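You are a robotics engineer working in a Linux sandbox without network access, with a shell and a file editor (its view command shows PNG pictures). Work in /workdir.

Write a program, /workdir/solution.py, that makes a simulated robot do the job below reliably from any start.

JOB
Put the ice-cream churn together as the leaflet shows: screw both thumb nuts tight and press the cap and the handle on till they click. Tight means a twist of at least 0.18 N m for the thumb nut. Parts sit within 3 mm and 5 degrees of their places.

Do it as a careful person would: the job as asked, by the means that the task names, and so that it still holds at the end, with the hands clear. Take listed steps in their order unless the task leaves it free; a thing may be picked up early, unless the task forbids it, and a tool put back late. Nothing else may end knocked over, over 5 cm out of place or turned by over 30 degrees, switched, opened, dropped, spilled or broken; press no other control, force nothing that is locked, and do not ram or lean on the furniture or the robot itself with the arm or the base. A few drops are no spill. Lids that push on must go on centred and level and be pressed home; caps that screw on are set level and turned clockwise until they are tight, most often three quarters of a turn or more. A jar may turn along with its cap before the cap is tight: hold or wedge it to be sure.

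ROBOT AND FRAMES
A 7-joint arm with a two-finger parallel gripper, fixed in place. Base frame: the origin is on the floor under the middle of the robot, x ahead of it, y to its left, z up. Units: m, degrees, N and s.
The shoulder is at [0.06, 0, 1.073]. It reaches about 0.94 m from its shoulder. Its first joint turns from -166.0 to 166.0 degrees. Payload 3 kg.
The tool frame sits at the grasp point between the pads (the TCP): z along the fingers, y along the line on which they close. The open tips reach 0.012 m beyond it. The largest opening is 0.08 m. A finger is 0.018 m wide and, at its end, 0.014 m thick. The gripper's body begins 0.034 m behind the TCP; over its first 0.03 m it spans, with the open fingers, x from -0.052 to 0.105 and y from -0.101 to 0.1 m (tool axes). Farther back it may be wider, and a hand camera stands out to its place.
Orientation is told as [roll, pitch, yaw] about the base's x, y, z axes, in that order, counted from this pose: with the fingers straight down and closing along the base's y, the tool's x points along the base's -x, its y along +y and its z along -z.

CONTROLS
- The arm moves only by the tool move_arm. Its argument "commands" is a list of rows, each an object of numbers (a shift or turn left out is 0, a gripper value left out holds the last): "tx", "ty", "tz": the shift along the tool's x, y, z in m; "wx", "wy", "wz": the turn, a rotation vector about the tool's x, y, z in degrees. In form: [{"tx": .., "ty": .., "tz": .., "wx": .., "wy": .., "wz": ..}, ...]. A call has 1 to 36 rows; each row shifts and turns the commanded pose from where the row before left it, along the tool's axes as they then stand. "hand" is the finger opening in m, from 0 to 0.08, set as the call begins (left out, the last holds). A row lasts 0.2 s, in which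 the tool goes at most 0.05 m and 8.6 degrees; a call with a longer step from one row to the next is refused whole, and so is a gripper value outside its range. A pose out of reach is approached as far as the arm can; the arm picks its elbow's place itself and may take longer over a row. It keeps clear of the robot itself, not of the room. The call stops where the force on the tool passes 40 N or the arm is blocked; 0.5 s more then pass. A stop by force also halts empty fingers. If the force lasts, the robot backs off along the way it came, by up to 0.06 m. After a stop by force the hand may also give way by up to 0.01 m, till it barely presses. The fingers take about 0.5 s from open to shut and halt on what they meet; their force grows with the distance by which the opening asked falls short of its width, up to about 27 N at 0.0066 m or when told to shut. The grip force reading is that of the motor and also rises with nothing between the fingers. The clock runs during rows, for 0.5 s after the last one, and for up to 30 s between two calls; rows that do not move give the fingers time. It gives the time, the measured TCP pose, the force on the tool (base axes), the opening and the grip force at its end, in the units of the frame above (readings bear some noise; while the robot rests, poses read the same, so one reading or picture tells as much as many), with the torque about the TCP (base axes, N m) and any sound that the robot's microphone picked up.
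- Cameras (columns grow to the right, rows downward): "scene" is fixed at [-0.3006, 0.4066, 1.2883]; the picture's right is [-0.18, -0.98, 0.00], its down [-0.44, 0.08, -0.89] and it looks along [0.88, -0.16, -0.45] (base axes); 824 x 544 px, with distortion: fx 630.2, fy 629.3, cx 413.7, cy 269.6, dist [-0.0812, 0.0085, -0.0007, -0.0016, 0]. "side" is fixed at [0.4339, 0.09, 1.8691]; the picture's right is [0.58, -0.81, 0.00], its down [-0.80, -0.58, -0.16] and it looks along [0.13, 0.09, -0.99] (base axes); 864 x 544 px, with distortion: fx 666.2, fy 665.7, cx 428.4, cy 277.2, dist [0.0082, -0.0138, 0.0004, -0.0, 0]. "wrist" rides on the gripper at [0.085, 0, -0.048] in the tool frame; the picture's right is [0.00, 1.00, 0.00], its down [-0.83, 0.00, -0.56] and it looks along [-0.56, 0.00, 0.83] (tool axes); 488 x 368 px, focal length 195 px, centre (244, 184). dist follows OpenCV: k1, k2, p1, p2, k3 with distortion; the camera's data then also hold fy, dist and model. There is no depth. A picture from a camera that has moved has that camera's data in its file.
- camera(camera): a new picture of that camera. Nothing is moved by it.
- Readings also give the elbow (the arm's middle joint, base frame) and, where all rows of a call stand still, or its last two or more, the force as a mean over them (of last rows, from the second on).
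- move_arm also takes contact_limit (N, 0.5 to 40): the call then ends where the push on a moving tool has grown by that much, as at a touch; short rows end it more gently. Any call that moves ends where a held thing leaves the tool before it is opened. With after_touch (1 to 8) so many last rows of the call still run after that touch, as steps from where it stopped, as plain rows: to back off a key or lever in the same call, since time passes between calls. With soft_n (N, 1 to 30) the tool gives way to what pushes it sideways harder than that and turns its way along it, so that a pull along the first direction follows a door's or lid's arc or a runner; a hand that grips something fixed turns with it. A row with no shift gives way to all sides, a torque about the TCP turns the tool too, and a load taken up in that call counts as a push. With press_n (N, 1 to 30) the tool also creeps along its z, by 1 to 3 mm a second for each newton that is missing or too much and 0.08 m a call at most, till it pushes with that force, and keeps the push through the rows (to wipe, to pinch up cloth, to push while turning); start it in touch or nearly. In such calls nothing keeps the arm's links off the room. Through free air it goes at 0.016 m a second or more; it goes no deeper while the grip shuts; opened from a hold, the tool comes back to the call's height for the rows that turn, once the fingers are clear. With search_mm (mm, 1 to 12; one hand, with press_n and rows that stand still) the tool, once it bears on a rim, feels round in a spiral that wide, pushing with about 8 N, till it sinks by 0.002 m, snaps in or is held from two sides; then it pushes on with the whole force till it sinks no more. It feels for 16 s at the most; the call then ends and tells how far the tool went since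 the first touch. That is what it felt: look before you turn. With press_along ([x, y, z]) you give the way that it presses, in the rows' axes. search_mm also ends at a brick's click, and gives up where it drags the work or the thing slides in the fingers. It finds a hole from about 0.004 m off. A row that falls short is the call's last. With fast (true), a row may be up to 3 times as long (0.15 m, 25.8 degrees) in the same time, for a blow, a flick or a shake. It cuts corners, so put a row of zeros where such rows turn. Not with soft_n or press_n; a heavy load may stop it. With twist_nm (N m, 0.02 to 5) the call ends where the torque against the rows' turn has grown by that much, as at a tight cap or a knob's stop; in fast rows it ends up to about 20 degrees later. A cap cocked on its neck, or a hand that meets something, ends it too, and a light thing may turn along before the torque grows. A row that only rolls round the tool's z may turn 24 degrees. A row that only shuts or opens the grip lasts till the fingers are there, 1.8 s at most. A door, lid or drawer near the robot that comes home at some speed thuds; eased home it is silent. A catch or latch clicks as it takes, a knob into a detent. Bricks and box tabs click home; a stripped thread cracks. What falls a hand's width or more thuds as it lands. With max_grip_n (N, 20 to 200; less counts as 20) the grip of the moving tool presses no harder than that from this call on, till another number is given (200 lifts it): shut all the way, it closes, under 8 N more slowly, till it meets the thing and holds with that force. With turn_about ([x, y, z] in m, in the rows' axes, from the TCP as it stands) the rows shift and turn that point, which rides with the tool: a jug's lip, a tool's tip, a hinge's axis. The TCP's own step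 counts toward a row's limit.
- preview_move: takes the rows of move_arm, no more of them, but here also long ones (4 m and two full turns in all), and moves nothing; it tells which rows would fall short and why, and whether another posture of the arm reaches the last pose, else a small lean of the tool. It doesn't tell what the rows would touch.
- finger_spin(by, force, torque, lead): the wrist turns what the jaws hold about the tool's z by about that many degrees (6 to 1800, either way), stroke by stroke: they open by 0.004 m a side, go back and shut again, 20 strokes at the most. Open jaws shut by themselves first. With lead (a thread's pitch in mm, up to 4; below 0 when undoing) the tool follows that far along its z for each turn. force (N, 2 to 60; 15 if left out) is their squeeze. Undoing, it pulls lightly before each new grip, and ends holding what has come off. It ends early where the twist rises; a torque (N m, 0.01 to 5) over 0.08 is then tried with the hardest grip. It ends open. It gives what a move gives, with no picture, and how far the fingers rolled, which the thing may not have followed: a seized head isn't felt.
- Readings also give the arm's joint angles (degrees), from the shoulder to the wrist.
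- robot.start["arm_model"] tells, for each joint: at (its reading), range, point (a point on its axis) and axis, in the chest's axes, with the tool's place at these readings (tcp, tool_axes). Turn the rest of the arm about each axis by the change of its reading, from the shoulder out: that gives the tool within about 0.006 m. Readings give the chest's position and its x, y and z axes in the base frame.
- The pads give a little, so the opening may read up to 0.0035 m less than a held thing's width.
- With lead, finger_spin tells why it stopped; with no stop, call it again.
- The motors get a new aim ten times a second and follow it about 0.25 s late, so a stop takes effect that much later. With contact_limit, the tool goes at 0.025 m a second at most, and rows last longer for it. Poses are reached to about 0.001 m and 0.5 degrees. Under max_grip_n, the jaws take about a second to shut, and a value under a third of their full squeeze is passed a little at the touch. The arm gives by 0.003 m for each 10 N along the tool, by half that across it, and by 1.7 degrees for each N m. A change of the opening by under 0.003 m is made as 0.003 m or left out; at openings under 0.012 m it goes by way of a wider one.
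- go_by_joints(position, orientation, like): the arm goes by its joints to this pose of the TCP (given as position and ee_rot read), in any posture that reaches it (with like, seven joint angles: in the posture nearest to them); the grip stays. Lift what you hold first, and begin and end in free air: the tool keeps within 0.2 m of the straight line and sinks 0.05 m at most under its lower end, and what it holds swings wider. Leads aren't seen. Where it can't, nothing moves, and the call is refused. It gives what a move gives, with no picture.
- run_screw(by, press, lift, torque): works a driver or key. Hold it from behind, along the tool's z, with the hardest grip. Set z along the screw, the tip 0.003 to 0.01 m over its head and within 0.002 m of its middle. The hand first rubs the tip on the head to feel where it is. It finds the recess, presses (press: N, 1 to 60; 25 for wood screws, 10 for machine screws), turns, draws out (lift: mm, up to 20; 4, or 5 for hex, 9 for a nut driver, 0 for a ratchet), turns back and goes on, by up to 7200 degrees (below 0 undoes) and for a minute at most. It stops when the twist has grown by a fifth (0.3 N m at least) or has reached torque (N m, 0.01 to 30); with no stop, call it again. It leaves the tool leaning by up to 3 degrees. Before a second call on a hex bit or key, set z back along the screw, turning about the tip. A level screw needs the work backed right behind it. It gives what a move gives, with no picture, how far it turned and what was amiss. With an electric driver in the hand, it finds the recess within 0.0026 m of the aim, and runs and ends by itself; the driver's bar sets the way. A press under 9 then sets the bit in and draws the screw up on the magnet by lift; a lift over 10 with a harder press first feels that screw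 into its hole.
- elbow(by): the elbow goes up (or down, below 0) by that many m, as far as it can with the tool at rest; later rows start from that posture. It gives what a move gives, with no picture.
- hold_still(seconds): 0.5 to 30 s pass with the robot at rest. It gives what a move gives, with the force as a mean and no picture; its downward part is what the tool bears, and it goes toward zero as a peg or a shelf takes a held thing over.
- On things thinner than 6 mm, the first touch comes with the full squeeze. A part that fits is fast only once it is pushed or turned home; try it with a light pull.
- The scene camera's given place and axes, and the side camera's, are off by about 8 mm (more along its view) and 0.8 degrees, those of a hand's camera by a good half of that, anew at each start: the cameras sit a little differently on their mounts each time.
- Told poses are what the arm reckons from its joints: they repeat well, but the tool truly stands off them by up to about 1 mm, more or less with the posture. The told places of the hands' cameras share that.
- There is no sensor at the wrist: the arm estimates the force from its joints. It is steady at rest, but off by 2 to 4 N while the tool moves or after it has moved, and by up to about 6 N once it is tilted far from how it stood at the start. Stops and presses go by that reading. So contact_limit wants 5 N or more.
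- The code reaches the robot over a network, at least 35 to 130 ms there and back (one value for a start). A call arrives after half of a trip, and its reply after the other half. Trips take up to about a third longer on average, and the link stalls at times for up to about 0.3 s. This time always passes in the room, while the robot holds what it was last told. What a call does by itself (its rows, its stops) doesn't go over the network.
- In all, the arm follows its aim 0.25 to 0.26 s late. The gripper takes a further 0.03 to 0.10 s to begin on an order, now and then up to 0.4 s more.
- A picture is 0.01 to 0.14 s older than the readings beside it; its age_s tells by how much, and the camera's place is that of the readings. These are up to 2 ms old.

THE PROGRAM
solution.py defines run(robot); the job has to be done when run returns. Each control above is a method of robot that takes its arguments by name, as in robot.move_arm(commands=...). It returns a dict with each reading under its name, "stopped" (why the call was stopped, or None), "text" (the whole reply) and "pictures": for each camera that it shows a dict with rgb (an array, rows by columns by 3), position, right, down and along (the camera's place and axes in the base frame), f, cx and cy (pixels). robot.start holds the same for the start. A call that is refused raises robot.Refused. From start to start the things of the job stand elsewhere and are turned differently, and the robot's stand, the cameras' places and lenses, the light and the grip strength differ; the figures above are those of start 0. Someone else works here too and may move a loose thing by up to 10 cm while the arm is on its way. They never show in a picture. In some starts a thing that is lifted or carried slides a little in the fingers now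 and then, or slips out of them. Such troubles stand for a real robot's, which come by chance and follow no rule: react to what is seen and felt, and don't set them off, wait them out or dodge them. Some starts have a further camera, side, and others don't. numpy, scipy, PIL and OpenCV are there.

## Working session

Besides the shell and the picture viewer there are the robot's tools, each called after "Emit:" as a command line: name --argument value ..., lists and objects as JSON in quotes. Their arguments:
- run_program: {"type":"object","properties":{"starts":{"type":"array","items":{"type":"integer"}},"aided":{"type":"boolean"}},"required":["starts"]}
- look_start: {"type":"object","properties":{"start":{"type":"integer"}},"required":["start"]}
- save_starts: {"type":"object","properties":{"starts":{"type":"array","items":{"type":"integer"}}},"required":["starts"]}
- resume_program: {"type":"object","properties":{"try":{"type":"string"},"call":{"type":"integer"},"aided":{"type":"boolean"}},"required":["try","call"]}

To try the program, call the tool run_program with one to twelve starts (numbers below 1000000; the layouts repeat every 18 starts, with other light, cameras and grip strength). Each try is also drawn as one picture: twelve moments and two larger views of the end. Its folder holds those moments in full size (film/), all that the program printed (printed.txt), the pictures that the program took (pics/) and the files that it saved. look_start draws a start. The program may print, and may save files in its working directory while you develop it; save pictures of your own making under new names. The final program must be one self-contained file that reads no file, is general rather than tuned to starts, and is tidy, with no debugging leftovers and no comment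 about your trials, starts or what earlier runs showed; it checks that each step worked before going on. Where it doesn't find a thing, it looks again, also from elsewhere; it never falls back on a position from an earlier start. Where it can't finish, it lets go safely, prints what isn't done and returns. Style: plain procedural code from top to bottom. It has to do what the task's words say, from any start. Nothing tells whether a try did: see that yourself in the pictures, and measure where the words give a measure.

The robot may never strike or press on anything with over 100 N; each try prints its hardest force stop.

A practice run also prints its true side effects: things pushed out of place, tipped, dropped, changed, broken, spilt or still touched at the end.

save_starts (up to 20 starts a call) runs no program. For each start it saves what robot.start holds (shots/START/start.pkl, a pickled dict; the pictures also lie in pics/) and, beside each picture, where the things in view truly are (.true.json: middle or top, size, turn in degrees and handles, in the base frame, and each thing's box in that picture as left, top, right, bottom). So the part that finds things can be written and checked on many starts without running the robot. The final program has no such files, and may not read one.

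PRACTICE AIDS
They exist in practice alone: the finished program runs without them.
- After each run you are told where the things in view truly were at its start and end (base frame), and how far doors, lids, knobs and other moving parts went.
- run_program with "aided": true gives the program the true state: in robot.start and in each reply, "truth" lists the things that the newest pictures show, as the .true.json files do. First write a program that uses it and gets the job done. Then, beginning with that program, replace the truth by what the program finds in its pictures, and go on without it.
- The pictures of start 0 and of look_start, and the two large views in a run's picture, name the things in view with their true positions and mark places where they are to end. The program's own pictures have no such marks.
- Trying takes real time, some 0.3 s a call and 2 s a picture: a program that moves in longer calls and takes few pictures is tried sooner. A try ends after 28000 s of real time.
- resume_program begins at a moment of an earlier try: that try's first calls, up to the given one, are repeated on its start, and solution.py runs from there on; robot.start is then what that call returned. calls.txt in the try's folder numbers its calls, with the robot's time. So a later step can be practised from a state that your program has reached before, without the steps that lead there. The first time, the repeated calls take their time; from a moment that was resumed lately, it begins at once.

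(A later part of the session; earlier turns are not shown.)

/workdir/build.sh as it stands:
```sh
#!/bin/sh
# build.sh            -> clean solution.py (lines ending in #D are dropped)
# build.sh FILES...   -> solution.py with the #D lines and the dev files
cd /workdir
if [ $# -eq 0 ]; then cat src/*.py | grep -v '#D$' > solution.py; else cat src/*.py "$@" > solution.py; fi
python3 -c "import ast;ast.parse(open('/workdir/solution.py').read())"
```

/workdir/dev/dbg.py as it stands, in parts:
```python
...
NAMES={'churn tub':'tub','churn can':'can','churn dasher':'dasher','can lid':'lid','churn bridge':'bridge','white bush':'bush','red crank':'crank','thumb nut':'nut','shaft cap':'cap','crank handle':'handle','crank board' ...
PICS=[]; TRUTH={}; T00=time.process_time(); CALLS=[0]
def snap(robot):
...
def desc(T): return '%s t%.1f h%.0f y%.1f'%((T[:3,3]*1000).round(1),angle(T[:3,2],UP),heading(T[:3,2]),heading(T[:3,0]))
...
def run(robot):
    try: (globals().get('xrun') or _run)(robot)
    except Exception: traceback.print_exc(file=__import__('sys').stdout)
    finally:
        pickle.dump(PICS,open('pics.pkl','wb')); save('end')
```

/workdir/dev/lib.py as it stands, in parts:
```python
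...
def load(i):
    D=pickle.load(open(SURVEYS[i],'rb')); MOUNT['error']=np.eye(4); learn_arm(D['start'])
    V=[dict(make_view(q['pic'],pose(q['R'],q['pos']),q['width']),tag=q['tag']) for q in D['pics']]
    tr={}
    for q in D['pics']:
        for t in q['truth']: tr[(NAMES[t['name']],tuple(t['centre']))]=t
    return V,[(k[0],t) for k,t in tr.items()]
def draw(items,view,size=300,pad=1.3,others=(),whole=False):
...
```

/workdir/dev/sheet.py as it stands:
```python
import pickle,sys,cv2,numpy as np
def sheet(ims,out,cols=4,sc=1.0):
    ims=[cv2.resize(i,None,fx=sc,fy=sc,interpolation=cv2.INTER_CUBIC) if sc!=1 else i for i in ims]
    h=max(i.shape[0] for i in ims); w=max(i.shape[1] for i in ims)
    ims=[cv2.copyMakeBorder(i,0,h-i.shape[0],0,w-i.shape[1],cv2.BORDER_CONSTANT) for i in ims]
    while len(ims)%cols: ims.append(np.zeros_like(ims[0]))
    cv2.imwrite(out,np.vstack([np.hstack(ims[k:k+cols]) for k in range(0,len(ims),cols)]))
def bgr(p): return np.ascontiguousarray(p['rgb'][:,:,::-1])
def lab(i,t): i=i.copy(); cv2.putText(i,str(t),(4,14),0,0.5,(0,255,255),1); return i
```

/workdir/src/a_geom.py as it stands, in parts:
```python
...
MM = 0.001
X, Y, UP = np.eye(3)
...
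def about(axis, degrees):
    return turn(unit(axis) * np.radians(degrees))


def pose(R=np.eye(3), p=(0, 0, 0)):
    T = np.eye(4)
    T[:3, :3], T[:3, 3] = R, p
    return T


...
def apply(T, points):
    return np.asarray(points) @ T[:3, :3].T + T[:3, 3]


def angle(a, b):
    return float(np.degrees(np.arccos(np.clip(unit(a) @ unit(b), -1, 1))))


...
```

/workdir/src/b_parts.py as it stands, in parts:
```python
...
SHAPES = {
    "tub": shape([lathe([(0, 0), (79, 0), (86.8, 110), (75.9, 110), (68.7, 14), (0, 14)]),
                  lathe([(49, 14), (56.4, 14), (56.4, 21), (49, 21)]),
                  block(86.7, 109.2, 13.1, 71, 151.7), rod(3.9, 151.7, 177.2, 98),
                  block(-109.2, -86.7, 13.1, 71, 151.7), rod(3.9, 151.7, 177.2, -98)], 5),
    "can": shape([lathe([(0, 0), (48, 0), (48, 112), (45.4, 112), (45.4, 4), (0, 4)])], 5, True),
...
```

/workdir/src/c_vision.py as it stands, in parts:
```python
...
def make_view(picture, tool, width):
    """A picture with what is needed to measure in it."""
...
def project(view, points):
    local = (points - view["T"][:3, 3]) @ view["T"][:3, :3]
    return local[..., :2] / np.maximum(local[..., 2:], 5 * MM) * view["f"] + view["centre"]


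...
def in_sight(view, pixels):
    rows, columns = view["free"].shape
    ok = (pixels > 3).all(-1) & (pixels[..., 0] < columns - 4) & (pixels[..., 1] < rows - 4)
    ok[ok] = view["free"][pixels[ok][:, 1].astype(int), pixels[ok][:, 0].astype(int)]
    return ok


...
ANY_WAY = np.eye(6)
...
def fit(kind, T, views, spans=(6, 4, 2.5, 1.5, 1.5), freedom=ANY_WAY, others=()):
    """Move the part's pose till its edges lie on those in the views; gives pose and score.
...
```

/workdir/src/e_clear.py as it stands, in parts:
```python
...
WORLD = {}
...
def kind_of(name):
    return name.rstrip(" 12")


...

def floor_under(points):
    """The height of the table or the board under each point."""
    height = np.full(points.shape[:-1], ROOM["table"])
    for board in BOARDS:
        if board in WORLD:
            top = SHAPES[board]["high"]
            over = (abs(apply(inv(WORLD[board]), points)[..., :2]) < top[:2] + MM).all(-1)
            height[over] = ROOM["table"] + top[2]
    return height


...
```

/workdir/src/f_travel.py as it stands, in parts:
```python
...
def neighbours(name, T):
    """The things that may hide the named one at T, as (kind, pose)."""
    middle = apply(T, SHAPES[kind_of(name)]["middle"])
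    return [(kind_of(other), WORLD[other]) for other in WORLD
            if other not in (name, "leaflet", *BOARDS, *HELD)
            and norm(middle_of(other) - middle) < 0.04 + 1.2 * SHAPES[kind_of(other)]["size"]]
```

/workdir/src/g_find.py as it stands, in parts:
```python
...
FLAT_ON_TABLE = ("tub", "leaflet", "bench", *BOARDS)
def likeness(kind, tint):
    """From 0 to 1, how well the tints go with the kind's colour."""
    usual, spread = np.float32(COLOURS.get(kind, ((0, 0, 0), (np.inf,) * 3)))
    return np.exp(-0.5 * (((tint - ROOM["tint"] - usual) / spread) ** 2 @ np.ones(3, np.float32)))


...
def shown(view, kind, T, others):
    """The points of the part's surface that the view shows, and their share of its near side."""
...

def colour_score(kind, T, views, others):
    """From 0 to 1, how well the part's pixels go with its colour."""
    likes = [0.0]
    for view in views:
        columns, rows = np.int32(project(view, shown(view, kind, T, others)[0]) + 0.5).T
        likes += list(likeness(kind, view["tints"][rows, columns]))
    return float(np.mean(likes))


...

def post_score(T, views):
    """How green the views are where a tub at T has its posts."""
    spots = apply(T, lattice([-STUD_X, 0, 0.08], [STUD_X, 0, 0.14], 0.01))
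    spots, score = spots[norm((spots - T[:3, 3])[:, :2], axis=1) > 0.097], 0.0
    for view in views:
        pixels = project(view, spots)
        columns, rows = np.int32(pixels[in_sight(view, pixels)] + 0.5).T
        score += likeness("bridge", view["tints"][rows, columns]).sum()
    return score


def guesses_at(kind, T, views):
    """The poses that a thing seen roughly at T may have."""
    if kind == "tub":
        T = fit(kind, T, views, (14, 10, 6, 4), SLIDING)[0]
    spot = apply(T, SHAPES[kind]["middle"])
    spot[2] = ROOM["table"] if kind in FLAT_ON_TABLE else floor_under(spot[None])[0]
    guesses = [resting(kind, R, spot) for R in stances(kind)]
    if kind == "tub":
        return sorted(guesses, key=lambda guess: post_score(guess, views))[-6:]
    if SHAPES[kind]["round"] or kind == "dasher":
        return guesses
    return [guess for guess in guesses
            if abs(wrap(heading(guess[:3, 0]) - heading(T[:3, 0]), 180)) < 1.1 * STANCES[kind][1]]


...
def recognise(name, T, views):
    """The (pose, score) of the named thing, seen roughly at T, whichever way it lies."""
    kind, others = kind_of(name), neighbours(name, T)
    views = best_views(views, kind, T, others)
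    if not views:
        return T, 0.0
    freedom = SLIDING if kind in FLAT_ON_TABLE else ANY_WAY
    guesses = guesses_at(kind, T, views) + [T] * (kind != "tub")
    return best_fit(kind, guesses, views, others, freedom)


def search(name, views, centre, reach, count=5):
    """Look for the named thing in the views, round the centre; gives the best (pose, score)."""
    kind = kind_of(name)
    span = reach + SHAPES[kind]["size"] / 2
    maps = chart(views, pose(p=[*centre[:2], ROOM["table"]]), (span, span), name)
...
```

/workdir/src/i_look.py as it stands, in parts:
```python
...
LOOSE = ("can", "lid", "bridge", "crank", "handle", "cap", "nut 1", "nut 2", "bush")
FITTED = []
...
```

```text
[65 c39 p15] survey dasher [244.4 513.4 749.5] t0.0 h0 y-42.6 | err [-1.6 -0.6 -1. ] true t0 y-42.0
[65 c46 p15] survey can 0.29 [263.4 388.7 749.1] t0.2 h14 y20.0 | err [-1.4 -1.3 -0.9] true t0 y-42.0
[65 c54 p15] survey lid 0.37 [308.4 206.1 740.1] t1.4 h6 y-12.0 | err [-1.2 -0.8  0.6] true t0 y-159.0
[65 c61 p15] survey bridge 0.42 [752.3 184.5 738.1] t0.7 h27 y-60.9 | err [-0.7  0.5 -1.9] true t0 y119.0
[65 c77 p15] survey crank 0.32 [421.1 109.4 740.3] t1.7 h141 y-82.6 | err [-1.4 -0.5  0.7] true t0 y-83.0
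[65 c91 p15] survey handle 0.42 [558.9 194.5 761.3] t86.1 h-25 y60.1 | err [-1.3  0.1  0.8] true t86 y-134.0
[65 c97 p15] survey cap 0.29 [715.4 -99.3 748.4] t98.8 h-149 y39.5 | err [-0.8 -0.6 -0.9] true t0 y-113.0
[65 c107 p15] survey nut 1 0.33 [493.9 -30.5 741.7] t16.1 h-134 y21.9 | err [-1.6 -0.1 -0.6] true t15 y134.0
[65 c116 p15] survey nut 2 0.31 [772.1  -4.3 739.1] t11.1 h-16 y81.7 | err [-2.4  0.3 -1.1] true t0 y-33.0
[65 c128 p15] survey bush 0.46 [682.   28.  749.6] t3.1 h124 y32.4 | err [-1.3 -0.6  0.1] true t0 y-42.0
saved survey t= 64.7
[110 c131 p18] close dasher 0.35 [245.6 513.2 750. ] t0.1 h149 y-41.7 | err [-0.5 -0.7 -0.5] true t0 y-42.0
[129 c132 p21] close can 0.35 [263.9 389.  750. ] t0.2 h-21 y8.9 | err [-0.9 -1.   0. ] true t0 y-42.0
[148 c135 p24] close lid 0.36 [309.5 206.8 740.9] t0.6 h-12 y-131.1 | err [-0.4 -0.2  1.4] true t0 y-159.0
[167 c136 p27] close bridge 0.46 [752.1 183.6 739.1] t0.4 h31 y-60.9 | err [-0.9 -0.4 -0.9] true t0 y119.0
[185 c139 p30] close crank 0.33 [421.5 109.8 740.3] t1.4 h-172 y-82.6 | err [-1.1 -0.4  0.1] true t0 y-83.0
[208 c141 p33] close handle 0.33 [559.9 194.5 761.2] t86.9 h-26 y-114.4 | err [-0.4 -0.1  0.3] true t86 y-134.0
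[224 c142 p36] close cap 0.36 [ 707.9 -102.7  754.4] t178.8 h-81 y-143.4 | err [-1.1  0.2 -2.1] true t0 y-113.0
[243 c143 p39] close nut 1 0.37 [494.  -30.5 742.6] t14.8 h-131 y-146.6 | err [-1.4 -0.1  0.3] true t15 y134.0
[263 c145 p42] close nut 2 0.40 [774.5  -5.5 739.5] t1.6 h130 y27.4 | err [-1.6 -0.3 -0.5] true t0 y-33.0
[283 c145 p45] close bush 0.48 [681.4  28.3 750.6] t0.2 h-5 y-88.8 | err [-1.5 -0.7  1.1] true t0 y-42.0
saved end t= 283.0

start 30: the program ran to its end; ended at 290 s after 172 calls; force stops 0; side effects: none; picture: runs/023_start30/film.png
truly, at the start (base frame, m): churn tub middle [0.509, 0.31, 0.829], turned -47.0 degrees; churn can middle [0.213, 0.266, 0.803], turned 49.0 degrees; churn dasher middle [0.271, 0.536, 0.843], turned -50.0 degrees; can lid middle [0.085, 0.474, 0.761], turned -140.0 degrees; churn bridge middle [0.844, 0.158, 0.746], turned 123.0 degrees; white bush middle [0.707, 0.035, 0.76], turned -45.0 degrees; red crank middle [0.578, -0.101, 0.755], turned -47.0 degrees; thumb nut middle [0.299, 0.182, 0.748], turned 170.0 degrees; thumb nut middle [0.757, -0.005, 0.754], turned 43.0 degrees; shaft cap middle [0.421, 0.112, 0.748], turned 48.0 degrees; crank handle middle [0.415, 0.061, 0.752], turned -83.0 degrees
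truly, at the end (base frame, m): churn tub middle [0.509, 0.31, 0.829], turned -47.0 degrees; churn can middle [0.213, 0.266, 0.803], turned 49.0 degrees; churn dasher middle [0.271, 0.536, 0.843], turned -50.0 degrees; can lid middle [0.085, 0.474, 0.761], turned -140.0 degrees; churn bridge middle [0.844, 0.158, 0.746], turned 123.0 degrees; white bush middle [0.707, 0.035, 0.76], turned -45.0 degrees; red crank middle [0.578, -0.101, 0.755], turned -47.0 degrees; thumb nut middle [0.299, 0.182, 0.748], turned 170.0 degrees; thumb nut middle [0.757, -0.005, 0.754], turned 43.0 degrees; shaft cap middle [0.421, 0.112, 0.748], turned 48.0 degrees; crank handle middle [0.415, 0.061, 0.752], turned -83.0 degrees; crank board middle [0.636, 0.064, 0.75], turned -45.0 degrees
 402.9 741.1] t0.0 h0 y-45.1
[66 c38 p15] survey leaflet [663.1 461.1 740.7] t36.0 h38 y-51.8 | err [ 7.5 -1.4 -0.1] true t0 y-52.0
[66 c38 p15] survey wide board [636.2  62.8 740.1] t0.0 h0 y-45.1 | err [ 0.2 -1.2 -5. ] true t0 y-45.0
[66 c38 p15] survey narrow board [242.7 452.7 740.1] t0.0 h0 y-50.4 | err [ 0.7 -0.3 -7. ] true t0 y-50.0
[66 c38 p15] survey dasher [271.7 535.6 749.9] t0.0 h0 y-50.3 | err [ 0.7 -0.4 -0.6] true t0 y-50.0
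[66 c44 p15] survey can 0.50 [213.4 275.9 748.2] t10.4 h-97 y22.9 | err [-0.7 -0.1  0.3] true t11 y49.0
[66 c49 p15] survey lid 0.51 [ 86.  473.5 745.7] t6.9 h157 y16.7 | err [-0.6  0.2 -0.9] true t7 y-140.0
[66 c56 p15] survey bridge 0.57 [844.5 157.8 739.5] t0.7 h-157 y-57.3 | err [ 0.4 -0.3 -0.5] true t0 y123.0
[66 c71 p15] survey crank 0.45 [557.1 -80.7 740. ] t1.5 h57 y-47.3 | err [-0.7 -1.  -0. ] true t0 y-47.0
[66 c81 p15] survey handle 0.40 [436.4  56.8 751.1] t87.1 h171 y-108.4 | err [-0.2 -0.7  0.3] true t86 y-83.0
[66 c88 p15] survey cap 0.41 [421.3 110.6 739.8] t0.3 h92 y-59.5 | err [ 0.3 -1.4  0.3] true t0 y48.0
[66 c99 p15] survey nut 1 0.46 [298.7 181.4 739.4] t0.6 h-124 y-54.3 | err [-0.4 -0.7 -0.6] true t0 y170.0
[66 c110 p15] survey nut 2 0.41 [765.4 -15.8 753.9] t90.8 h132 y37.5 | err [ 3.1 -4.8 -0.2] true t90 y43.0
[66 c120 p15] survey bush 0.59 [706.8  34.3 750.6] t0.4 h117 y79.8 | err [-0.2 -0.6  1.1] true t0 y-45.0
saved survey t= 66.4
[113 c123 p18] close dasher 0.45 [271.3 535.5 750.2] t0.1 h155 y-50.2 | err [ 0.1 -0.4 -0.3] true t0 y-50.0
[131 c125 p21] close can 0.51 [213.6 276.7 748.6] t10.7 h-98 y85.1 | err [-0.8  0.4  0.6] true t11 y49.0
[147 c127 p24] close lid 0.50 [ 86.2 473.6 747.1] t7.3 h158 y125.0 | err [-0.5  0.3  0.5] true t7 y-140.0
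[172 c128 p27] close bridge 0.57 [843.8 158.1 740.3] t0.3 h-158 y-57.2 | err [-0.2  0.1  0.3] true t0 y123.0
[188 c131 p30] close crank 0.42 [557.1 -80.2 740.4] t0.8 h63 y-47.3 | err [-0.9 -0.6  0.3] true t0 y-47.0
[207 c132 p33] close handle 0.40 [436.5  57.  750.8] t86.2 h170 y119.4 | err [ 0.  -0.3  0.2] true t86 y-83.0
[225 c134 p36] close cap 0.45 [421.4 111.4 740.6] t0.9 h165 y-85.6 | err [ 0.3 -0.6  1.1] true t0 y48.0
[250 c136 p39] close nut 1 0.47 [299.2 181.8 740.3] t1.4 h-142 y91.4 | err [ 0.1 -0.2  0.3] true t0 y170.0
[276 c138 p42] close nut 2 0.30 [765.2 -14.9 754.7] t89.5 h133 y44.7 | err [ 2.7 -4.1  0.7] true t90 y43.0
[290 c139 p45] close bush 0.60 [706.8  34.8 750.7] t0.2 h73 y91.7 | err [-0.2 -0.1  1.2] true t0 y-45.0
saved end t= 289.5

start 31: the program ran to its end; ended at 273 s after 172 calls; force stops 0; side effects: none; picture: runs/023_start31/film.png
truly, at the start (base frame, m): churn tub middle [0.509, 0.289, 0.829], turned -47.0 degrees; churn can middle [0.303, 0.233, 0.802], turned 55.0 degrees; churn dasher middle [0.298, 0.5, 0.843], turned -44.0 degrees; can lid middle [0.16, 0.479, 0.762], turned -116.0 degrees; churn bridge middle [0.829, 0.071, 0.753], turned 176.0 degrees; white bush middle [0.729, -0.021, 0.76], turned -48.0 degrees; red crank middle [0.704, -0.102, 0.765], turned 131.0 degrees; thumb nut middle [0.716, 0.233, 0.748], turned -49.0 degrees; thumb nut middle [0.373, 0.139, 0.748], turned -103.0 degrees; shaft cap middle [0.501, 0.045, 0.748], turned -19.0 degrees; crank handle middle [0.461, 0.022, 0.752], turned -179.0 degrees
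truly, at the end (base frame, m): churn tub middle [0.509, 0.289, 0.829], turned -47.0 degrees; churn can middle [0.303, 0.233, 0.802], turned 55.0 degrees; churn dasher middle [0.298, 0.5, 0.843], turned -44.0 degrees; can lid middle [0.16, 0.479, 0.762], turned -116.0 degrees; churn bridge middle [0.829, 0.071, 0.753], turned 176.0 degrees; white bush middle [0.729, -0.021, 0.76], turned -48.0 degrees; red crank middle [0.704, -0.102, 0.765], turned 131.0 degrees; thumb nut middle [0.716, 0.233, 0.748], turned -49.0 degrees; thumb nut middle [0.373, 0.139, 0.748], turned -103.0 degrees; shaft cap middle [0.501, 0.045, 0.748], turned -19.0 degrees; crank handle middle [0.461, 0.022, 0.752], turned -179.0 degrees; crank board middle [0.659, 0.011, 0.75], turned -48.0 degrees
3 368.  740.7] t0.0 h0 y-45.0
[65 c38 p15] survey leaflet [707.4 433.5 740.3] t36.0 h61 y-29.0 | err [ 8.1 -1.5 -0.4] true t0 y-30.0
[65 c38 p15] survey wide board [659.   10.1 739.7] t0.0 h0 y-47.8 | err [ 0.  -0.9 -5.4] true t0 y-48.0
[65 c38 p15] survey narrow board [279.  413.9 739.7] t0.0 h0 y-43.8 | err [-0.  -1.1 -7.4] true t0 y-44.0
[65 c38 p15] survey dasher [299.1 499.9 749.5] t0.0 h0 y-44.5 | err [ 1.1 -0.1 -1. ] true t0 y-44.0
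[65 c44 p15] survey can 0.42 [296.8 238.3 746.5] t8.2 h-43 y58.3 | err [-0.4 -0.2 -0.1] true t8 y55.0
[65 c50 p15] survey lid 0.54 [162.4 477.  747.3] t8.0 h136 y-57.2 | err [ 0.9 -0.6 -0.4] true t8 y-116.0
[65 c57 p15] survey bridge 0.55 [828.6  69.8 746.9] t5.4 h50 y-4.5 | err [-0.1 -0.8 -0.1] true t4 y176.0
[65 c72 p15] survey crank 0.41 [ 723.2 -125.6  749.6] t0.7 h169 y131.1 | err [-0.3 -1.4 -0.9] true t0 y131.0
[65 c82 p15] survey handle 0.44 [453.9  42.5 750.5] t85.9 h-72 y-143.8 | err [-0.6 -0.3  0.1] true t86 y-179.0
[65 c91 p15] survey cap 0.43 [500.7  44.4 740.6] t1.5 h65 y-163.9 | err [-0.2 -0.5  1.1] true t0 y-19.0
[65 c106 p15] survey nut 1 0.50 [373.4 137.3 738.8] t1.7 h168 y11.6 | err [ 0.1 -1.7 -1.2] true t0 y-103.0
[65 c118 p15] survey nut 2 0.50 [715.5 232.1 739.3] t1.8 h4 y-160.3 | err [-0.3 -0.9 -0.7] true t0 y-49.0
[65 c128 p15] survey bush 0.57 [728.6 -21.7 750.1] t1.0 h139 y34.0 | err [-0.5 -0.6  0.6] true t0 y-48.0
saved survey t= 64.6
[111 c131 p18] close dasher 0.47 [298.3 499.4 749.9] t0.2 h73 y-43.3 | err [ 0.4 -0.3 -0.6] true t0 y-44.0
[128 c133 p21] close can 0.48 [296.8 238.7 746.5] t8.1 h-44 y102.1 | err [-0.6  0.2 -0.1] true t8 y55.0
[147 c134 p24] close lid 0.52 [162.3 477.3 747.8] t8.5 h137 y37.9 | err [ 0.8 -0.2  0.1] true t8 y-116.0
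[168 c136 p27] close bridge 0.54 [828.4  70.1 747.1] t5.0 h47 y-4.4 | err [-0.2 -0.5  0. ] true t4 y176.0
[186 c138 p30] close crank 0.41 [ 722.8 -125.   749.9] t0.9 h-154 y131.0 | err [-0.7 -0.9 -0.4] true t0 y131.0
[204 c140 p33] close handle 0.42 [453.9  42.7 750.6] t85.8 h-73 y2.3 | err [-0.5 -0.1  0.2] true t86 y-179.0
[218 c141 p36] close cap 0.43 [500.9  44.8 740.5] t0.4 h117 y33.9 | err [-0.1 -0.1  1. ] true t0 y-19.0
[236 c142 p39] close nut 1 0.50 [373.3 137.8 740. ] t0.8 h129 y-38.9 | err [ 0.2 -1.1  0. ] true t0 y-103.0
[258 c144 p42] close nut 2 0.52 [715.5 232.3 740.1] t1.0 h71 y16.4 | err [-0.5 -0.6  0.1] true t0 y-49.0
[273 c145 p45] close bush 0.54 [728.3 -21.3 750.2] t0.1 h33 y29.9 | err [-0.7 -0.3  0.7] true t0 y-48.0
saved end t= 273.1

start 33: the program ran to its end; ended at 264 s after 169 calls; force stops 0; side effects: none; picture: runs/023_start33/film.png
truly, at the start (base frame, m): churn tub middle [0.545, 0.43, 0.829], turned -41.0 degrees; churn can middle [0.281, 0.543, 0.806], turned 52.0 degrees; churn dasher middle [0.301, 0.673, 0.843], turned -38.0 degrees; can lid middle [0.161, 0.623, 0.762], turned 164.0 degrees; churn bridge middle [0.868, 0.326, 0.746], turned 125.0 degrees; white bush middle [0.778, 0.177, 0.76], turned -45.0 degrees; red crank middle [0.595, 0.159, 0.765], turned -171.0 degrees; thumb nut middle [0.752, 0.239, 0.758], turned -57.0 degrees; thumb nut middle [0.627, 0.052, 0.748], turned 55.0 degrees; shaft cap middle [0.742, 0.083, 0.758], turned 108.0 degrees; crank handle middle [0.79, 0.277, 0.762], turned -16.0 degrees
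truly, at the end (base frame, m): churn tub middle [0.545, 0.43, 0.829], turned -41.0 degrees; churn can middle [0.281, 0.543, 0.806], turned 52.0 degrees; churn dasher middle [0.301, 0.673, 0.843], turned -38.0 degrees; can lid middle [0.161, 0.623, 0.762], turned 164.0 degrees; churn bridge middle [0.868, 0.326, 0.746], turned 125.0 degrees; white bush middle [0.778, 0.177, 0.76], turned -45.0 degrees; red crank middle [0.595, 0.159, 0.765], turned -171.0 degrees; thumb nut middle [0.752, 0.239, 0.758], turned -57.0 degrees; thumb nut middle [0.627, 0.052, 0.748], turned 55.0 degrees; shaft cap middle [0.742, 0.083, 0.758], turned 108.0 degrees; crank handle middle [0.79, 0.277, 0.762], turned -16.0 degrees; crank board middle [0.707, 0.205, 0.75], turned -45.0 degrees
] bench  [665.1 544.6 740.5] t0.0 h0 y-44.9
[65 c38 p15] survey leaflet [726.1 575.  740.1] t36.0 h49 y-40.6 | err [-0.4  0.  -0.6] true t0 y-41.0
[65 c38 p15] survey wide board [706.3 203.7 739.5] t0.0 h0 y-44.9 | err [-0.7 -1.3 -5.6] true t0 y-45.0
[65 c38 p15] survey narrow board [289.4 584.7 739.5] t0.0 h0 y-38.1 | err [-0.6 -1.3 -7.6] true t0 y-38.0
[65 c38 p15] survey dasher [300.9 672.2 749.3] t0.0 h0 y-37.8 | err [-0.1 -0.8 -1.2] true t0 y-38.0
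[65 c43 p15] survey can 0.44 [280.1 541.7 749.3] t0.3 h45 y-61.9 | err [-0.6 -1.1 -0.7] true t0 y52.0
[65 c47 p15] survey lid 0.54 [162.2 620.1 748.3] t8.7 h141 y-53.1 | err [-0.5 -1.6  0.6] true t9 y164.0
[65 c54 p15] survey bridge 0.57 [868.8 325.1 738.3] t0.6 h-146 y-55.1 | err [ 0.8 -0.9 -1.7] true t0 y125.0
[65 c68 p15] survey crank 0.45 [623.6 162.7 749.4] t0.6 h130 y-171.0 | err [-0.6 -0.8 -0.9] true t0 y-171.0
[65 c82 p15] survey handle 0.41 [790.2 254.3 760.9] t88.5 h90 y2.1 | err [ 0.3 -0.8 -0.5] true t86 y-16.0
[65 c89 p15] survey cap 0.40 [742.3  82.2 750.2] t1.3 h143 y39.7 | err [ 0.2 -0.7  0.7] true t0 y108.0
[65 c99 p15] survey nut 1 0.50 [626.4  49.8 739.4] t4.6 h19 y52.8 | err [-0.  -2.  -0.6] true t0 y55.0
[65 c109 p15] survey nut 2 0.46 [752.5 238.  749.1] t0.5 h35 y-18.7 | err [ 0.6 -1.  -0.9] true t0 y-57.0
[65 c120 p15] survey bush 0.60 [777.8 175.6 749.7] t0.5 h161 y82.1 | err [-0.3 -1.4  0.2] true t0 y-45.0
saved survey t= 64.7
[111 c123 p18] close dasher 0.44 [301.3 672.2 749.9] t0.1 h98 y-38.0 | err [ 0.2 -0.6 -0.6] true t0 y-38.0
[132 c125 p21] close can 0.43 [280.3 542.3 749.9] t0.2 h5 y136.5 | err [-0.5 -0.7 -0.1] true t0 y52.0
[148 c126 p24] close lid 0.52 [162.8 620.7 748.6] t9.1 h142 y-131.8 | err [-0.1 -1.   1. ] true t9 y164.0
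[169 c128 p27] close bridge 0.55 [868.2 324.7 739.7] t0.1 h70 y-55.1 | err [ 0.2 -1.3 -0.3] true t0 y125.0
[190 c130 p30] close crank 0.43 [623.5 163.3 750.2] t0.6 h-110 y-171.0 | err [-0.6 -0.5 -0.2] true t0 y-171.0
[206 c132 p33] close handle 0.41 [790.8 254.6 760.6] t86.4 h91 y13.7 | err [ 0.3 -0.6 -0.1] true t86 y-16.0
[222 c133 p36] close cap 0.43 [742.1  82.5 750.1] t1.1 h11 y30.7 | err [ 0.3 -0.4  0.6] true t0 y108.0
[236 c134 p39] close nut 1 0.51 [626.9  50.5 740. ] t1.2 h15 y79.6 | err [ 0.  -1.4  0. ] true t0 y55.0
[251 c135 p42] close nut 2 0.49 [752.4 238.  750. ] t0.3 h105 y179.6 | err [ 0.3 -1.  -0. ] true t0 y-57.0
[264 c136 p45] close bush 0.49 [777.7 175.8 750.2] t0.4 h89 y-7.3 | err [-0.3 -1.2  0.7] true t0 y-45.0
saved end t= 264.2
```

```bash
cd /workdir
python3 - <<'E'
s=open('/workdir/dev/dbg.py').read()
s=s.replace("PICS=[]; TRUTH={}","_LOG=open('log.txt','w'); _print=print\ndef print(*a,**k): _print(*a,file=_LOG,flush=True)\nPICS=[]; TRUTH={}")
s=s.replace("traceback.print_exc(file=__import__('sys').stdout)","print(traceback.format_exc()); _print(traceback.format_exc()[-300:])")
open('/workdir/dev/dbg.py','w').write(s)
s=open('/workdir/dev/lib.py').read()
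s+='''
def log(*a,**k): pass
def loadrun(d,state='end'):
    d=glob.glob('/workdir/runs/'+d)[0]; S=pickle.load(open(d+'/state_%s.pkl'%state,'rb'))
    for k,v in S.items():
        if k=='FITTED': FITTED[:]=v
        else: globals()[k].clear(); globals()[k].update(v)
    return pickle.load(open(d+'/pics.pkl','rb'))
def V_(q): return make_view(q['pic'],q['tool'],q['width'])
def truth_of(P,name,T):
    k=kind_of(name); m=apply(T,SHAPES[k]['middle']); ts=[t for q in P for t in q['truth'] if NAMES[t['name']]==k]
    return min(ts,key=lambda t:norm(m-t['centre']))
'''
open('/workdir/dev/lib.py','w').write(s)
E
cd dev; cat > t_b.py <<'E'
from lib import *
ims=[]
for r,name in (('023_start29','cap'),('023_start30','nut 2')):
    P=loadrun(r); vs=[V_(q) for q in P if q.get('subject')==name]; k=kind_of(name); T=WORLD[name]; t=truth_of(P,name,T); m=SHAPES[k]['middle']
    ims+=[draw([(k,T)],v,size=300,pad=1.8) for v in vs]
    R=np.eye(3) if k=='cap' else T[:3,:3]
    for R in (R,R@about(X,180)):
        T2,s=fit(k,pose(R,t['centre']-R@m),vs,(2.5,1.5,1.5)); print(k,s,colour_score(k,T2,vs,[]),desc(T2),(apply(T2,m)-t['centre'])*1000)
        if len(ims)%6==3: ims+=[draw([(k,T2)],v,size=300,pad=1.8) for v in vs]
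sheet(ims,'/workdir/v/t.png',6)
E
python3 t_b.py
```

```text
cap 0.5013176535751556 0.2932203720840842 [ 707.9  -102.92  740.46] tilt 1.1 hd 83.2 yaw 13.7 [-1.04  0.25  0.95]
cap 0.49799358145276357 0.3396568467853781 [ 707.93 -102.64  754.41] tilt 178.8 hd -88.3 yaw 9.5 [-1.02  0.18 -2.09]
nut 0.21755774866051045 0.3896355227919912 [761.52 -11.03 754.33] tilt 81.6 hd 132.1 yaw 93.6 [-0.79 -0.16  1.47]
nut 0.5846715224166533 0.3817541110997862 [750.7    0.52 755.15] tilt 90.6 hd -46.5 yaw 45.3 [-0.79 -0.28  1.05]
```

View /workdir/v/t.png

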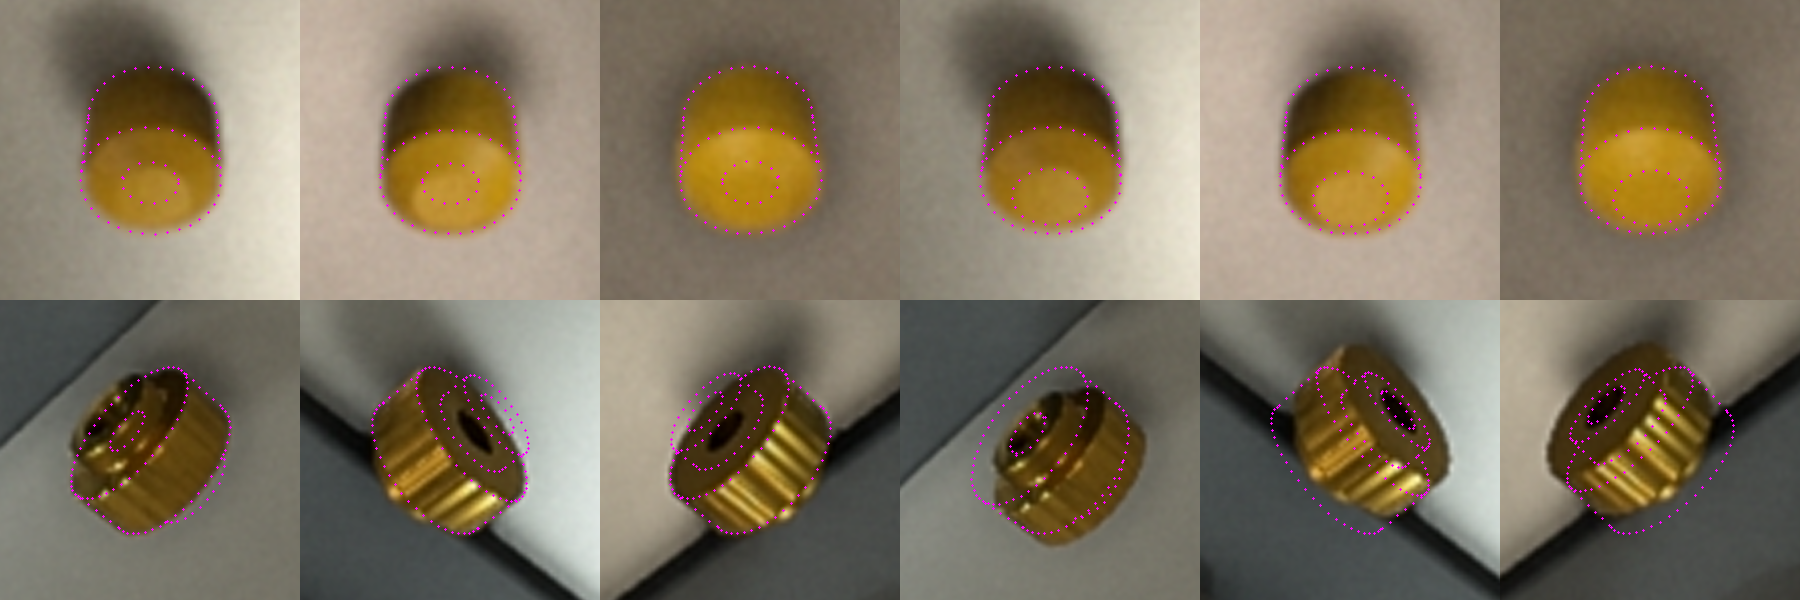

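```bash
cd /workdir; python3 - <<'E'
s=open('src/e_clear.py').read()
s=s.replace('def floor_under(points):','def floor_under(points, margin=MM):').replace('< top[:2] + MM)','< top[:2] + margin)')
open('src/e_clear.py','w').write(s)
s=open('src/g_find.py').read()
i=s.index('def colour_score('); j=s.index('def post_score(')
s=s[:i]+'''def tints_at(view, points):
    pixels = project(view, points)
    columns, rows = np.int32(pixels[in_sight(view, pixels)] + 0.5).T
    return view["tints"][rows, columns]


def plausibility(kind, T, views, others):
    """From 0 to 1: the part has its colour, its bore is dark and it rests on the floor."""
    likes, bright_bores = [0.0], []
    for view in views:
        tints = tints_at(view, shown(view, kind, T, others)[0])
        likes += list(likeness(kind, tints))
        mouth = tints_at(view, T[None, :3, 3])
        if kind in ("cap", "handle") and len(tints) and len(mouth):
            if angle(view["T"][:3, 3] - T[:3, 3], -T[:3, 2]) < 70:
                bright_bores.append(mouth[0, 2] > np.median(tints[:, 2]) - 0.1)
    cloud = apply(T, SHAPES[kind]["cloud"][::3])
    sunk = (floor_under(cloud, -4 * MM) - cloud[:, 2]).max() * (kind not in FLAT_ON_TABLE)
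    afloat = (cloud[:, 2] - floor_under(cloud, 4 * MM)).min()
    return (np.mean(likes) ** 0.3 * (0.75 if bright_bores and all(bright_bores) else 1)
            * np.interp(sunk, [1.5 * MM, 8 * MM], [1, 0.5]) * np.interp(afloat, [2 * MM, 4 * MM], [1, 0.85]))


def best_fit(kind, guesses, views, others, freedom=ANY_WAY):
    """Fit from every guess, going on with the better ones only: (pose, score) of the best."""
    for spans, kept in (((5,), 12), ((4, 2.5), 4), ((2.5, 1.5, 1.5, 1.5), 1)):
        fits = [fit(kind, T, views, spans, freedom, others) for T in guesses]
        fits = [(T, float(score * plausibility(kind, T, views, others))) for T, score in fits]
        fits = sorted(fits, key=lambda f: -f[1])[:kept]
        guesses = [T for T, _ in fits]
    return fits[0]


'''+s[j:]
i=s.index('    spots, score = spots[norm('); j=s.index('def guesses_at(')
s=s[:i]+'''    spots = spots[norm((spots - T[:3, 3])[:, :2], axis=1) > 0.097]
    return sum(likeness("bridge", tints_at(view, spots)).sum() for view in views)


'''+s[j:]
s=s.replace('''    guesses = guesses_at(kind, T, views) + [T] * (kind != "tub")
    return best_fit(kind, guesses, views, others, freedom)
''','''    guesses = guesses_at(kind, T, views) + [T] * (kind != "tub")
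    T, score = best_fit(kind, guesses, views, others, freedom)
    if SHAPES[kind]["round"]:
        ends = np.linspace(0.6, 1.5, 7) * SHAPES[kind]["high"][2]
        flipped = [T @ pose(about(X, 180), end * UP) for end in ends]
        T, score = max((T, score), best_fit(kind, flipped, views, others), key=lambda f: f[1])
    return T, score
''')
open('src/g_find.py','w').write(s)
E
cd dev; cat > t_close.py <<'E'
from lib import *
for r in sys.argv[1:]:
    P=loadrun('023_start'+r,'survey'); out=[]
    for name in ('dasher',)+LOOSE:
        Q=[q for q in P if q.get('subject')==name]; vs=[V_(q) for q in Q]; k=kind_of(name); m=SHAPES[k]['middle']
        T,s=recognise(name,WORLD[name],vs); t=truth_of(Q,name,T); e=norm(apply(T,m)-t['centre'])*1000; dt=abs(angle(T[:3,2],UP)-t['tilt'])
        o='%s %.2f'%(k[:4],s)
        if SHAPES[k]['round'] and k not in('can',):
            o+='/%.2f'%best_fit(k,[T@pose(about(X,180),z*UP) for z in np.linspace(0.6,1.5,7)*SHAPES[k]['high'][2]],vs,neighbours(name,T))[1]
        out.append(o+('[e%.0f t%.0f]'%(e,dt) if e>2.3 or dt>2.5 else ''))
    print(r,' '.join(out))
E
(python3 t_close.py 18 19 21 22 23 25 > /tmp/a.txt &  python3 t_close.py 26 27 29 30 31 33 > /tmp/b.txt; wait); cat /tmp/a.txt /tmp/b.txt
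```

```text
18 dash 0.50 can 0.56 lid 0.55/0.13 brid 0.55 cran 0.46 hand 0.44/0.22 cap 0.50/0.31 nut 0.52/0.30 nut 0.48/0.28 bush 0.62/0.26
19 dash 0.51 can 0.57 lid 0.61/0.14 brid 0.59 cran 0.48 hand 0.49/0.23 cap 0.48/0.32 nut 0.55/0.33 nut 0.51/0.38 bush 0.59/0.27
21 dash 0.43 can 0.50 lid 0.50/0.17 brid 0.54 cran 0.42 hand 0.44/0.16 cap 0.46/0.32 nut 0.53/0.34 nut 0.44/0.27 bush 0.00/0.00[e83 t0]
22 dash 0.53 can 0.50 lid 0.56/0.20 brid 0.55 cran 0.47 hand 0.46/0.23 cap 0.42/0.36 nut 0.57/0.32 nut 0.49/0.32 bush 0.58/0.25
23 dash 0.44 can 0.46 lid 0.51/0.12 brid 0.48 cran 0.42 hand 0.44/0.21 cap 0.45/0.32 nut 0.46/0.27 nut 0.50/0.33 bush 0.56/0.24
25 dash 0.51 can 0.62 lid 0.46/0.10 brid 0.56 cran 0.48 hand 0.53/0.26 cap 0.46/0.31 nut 0.58/0.33 nut 0.52/0.27 bush 0.54/0.22
26 dash 0.36 can 0.50 lid 0.36/0.09 brid 0.44 cran 0.34 hand 0.38/0.20 cap 0.42/0.31[e2 t3] nut 0.42/0.26 nut 0.36/0.28 bush 0.01/0.01[e69 t32]
27 dash 0.43 can 0.50 lid 0.53/0.19 brid 0.53 cran 0.39 hand 0.43/0.20 cap 0.40/0.24 nut 0.53/0.28 nut 0.54/0.33 bush 0.03/0.04[e82 t132]
29 dash 0.35 can 0.35 lid 0.36/0.11 brid 0.46 cran 0.33 hand 0.33/0.17 cap 0.35/0.25 nut 0.37/0.27 nut 0.40/0.24 bush 0.48/0.21
30 dash 0.45 can 0.51 lid 0.50/0.10 brid 0.57 cran 0.42 hand 0.40/0.19 cap 0.45/0.28 nut 0.47/0.26 nut 0.45/0.30 bush 0.60/0.25
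31 dash 0.47 can 0.48 lid 0.52/0.20 brid 0.54 cran 0.41 hand 0.42/0.20 cap 0.43/0.29 nut 0.50/0.30 nut 0.52/0.29 bush 0.54/0.24
33 dash 0.44 can 0.43 lid 0.52/0.19 brid 0.55 cran 0.43 hand 0.41/0.15 cap 0.43/0.30 nut 0.51/0.30 nut 0.49/0.30 bush 0.49/0.21
```

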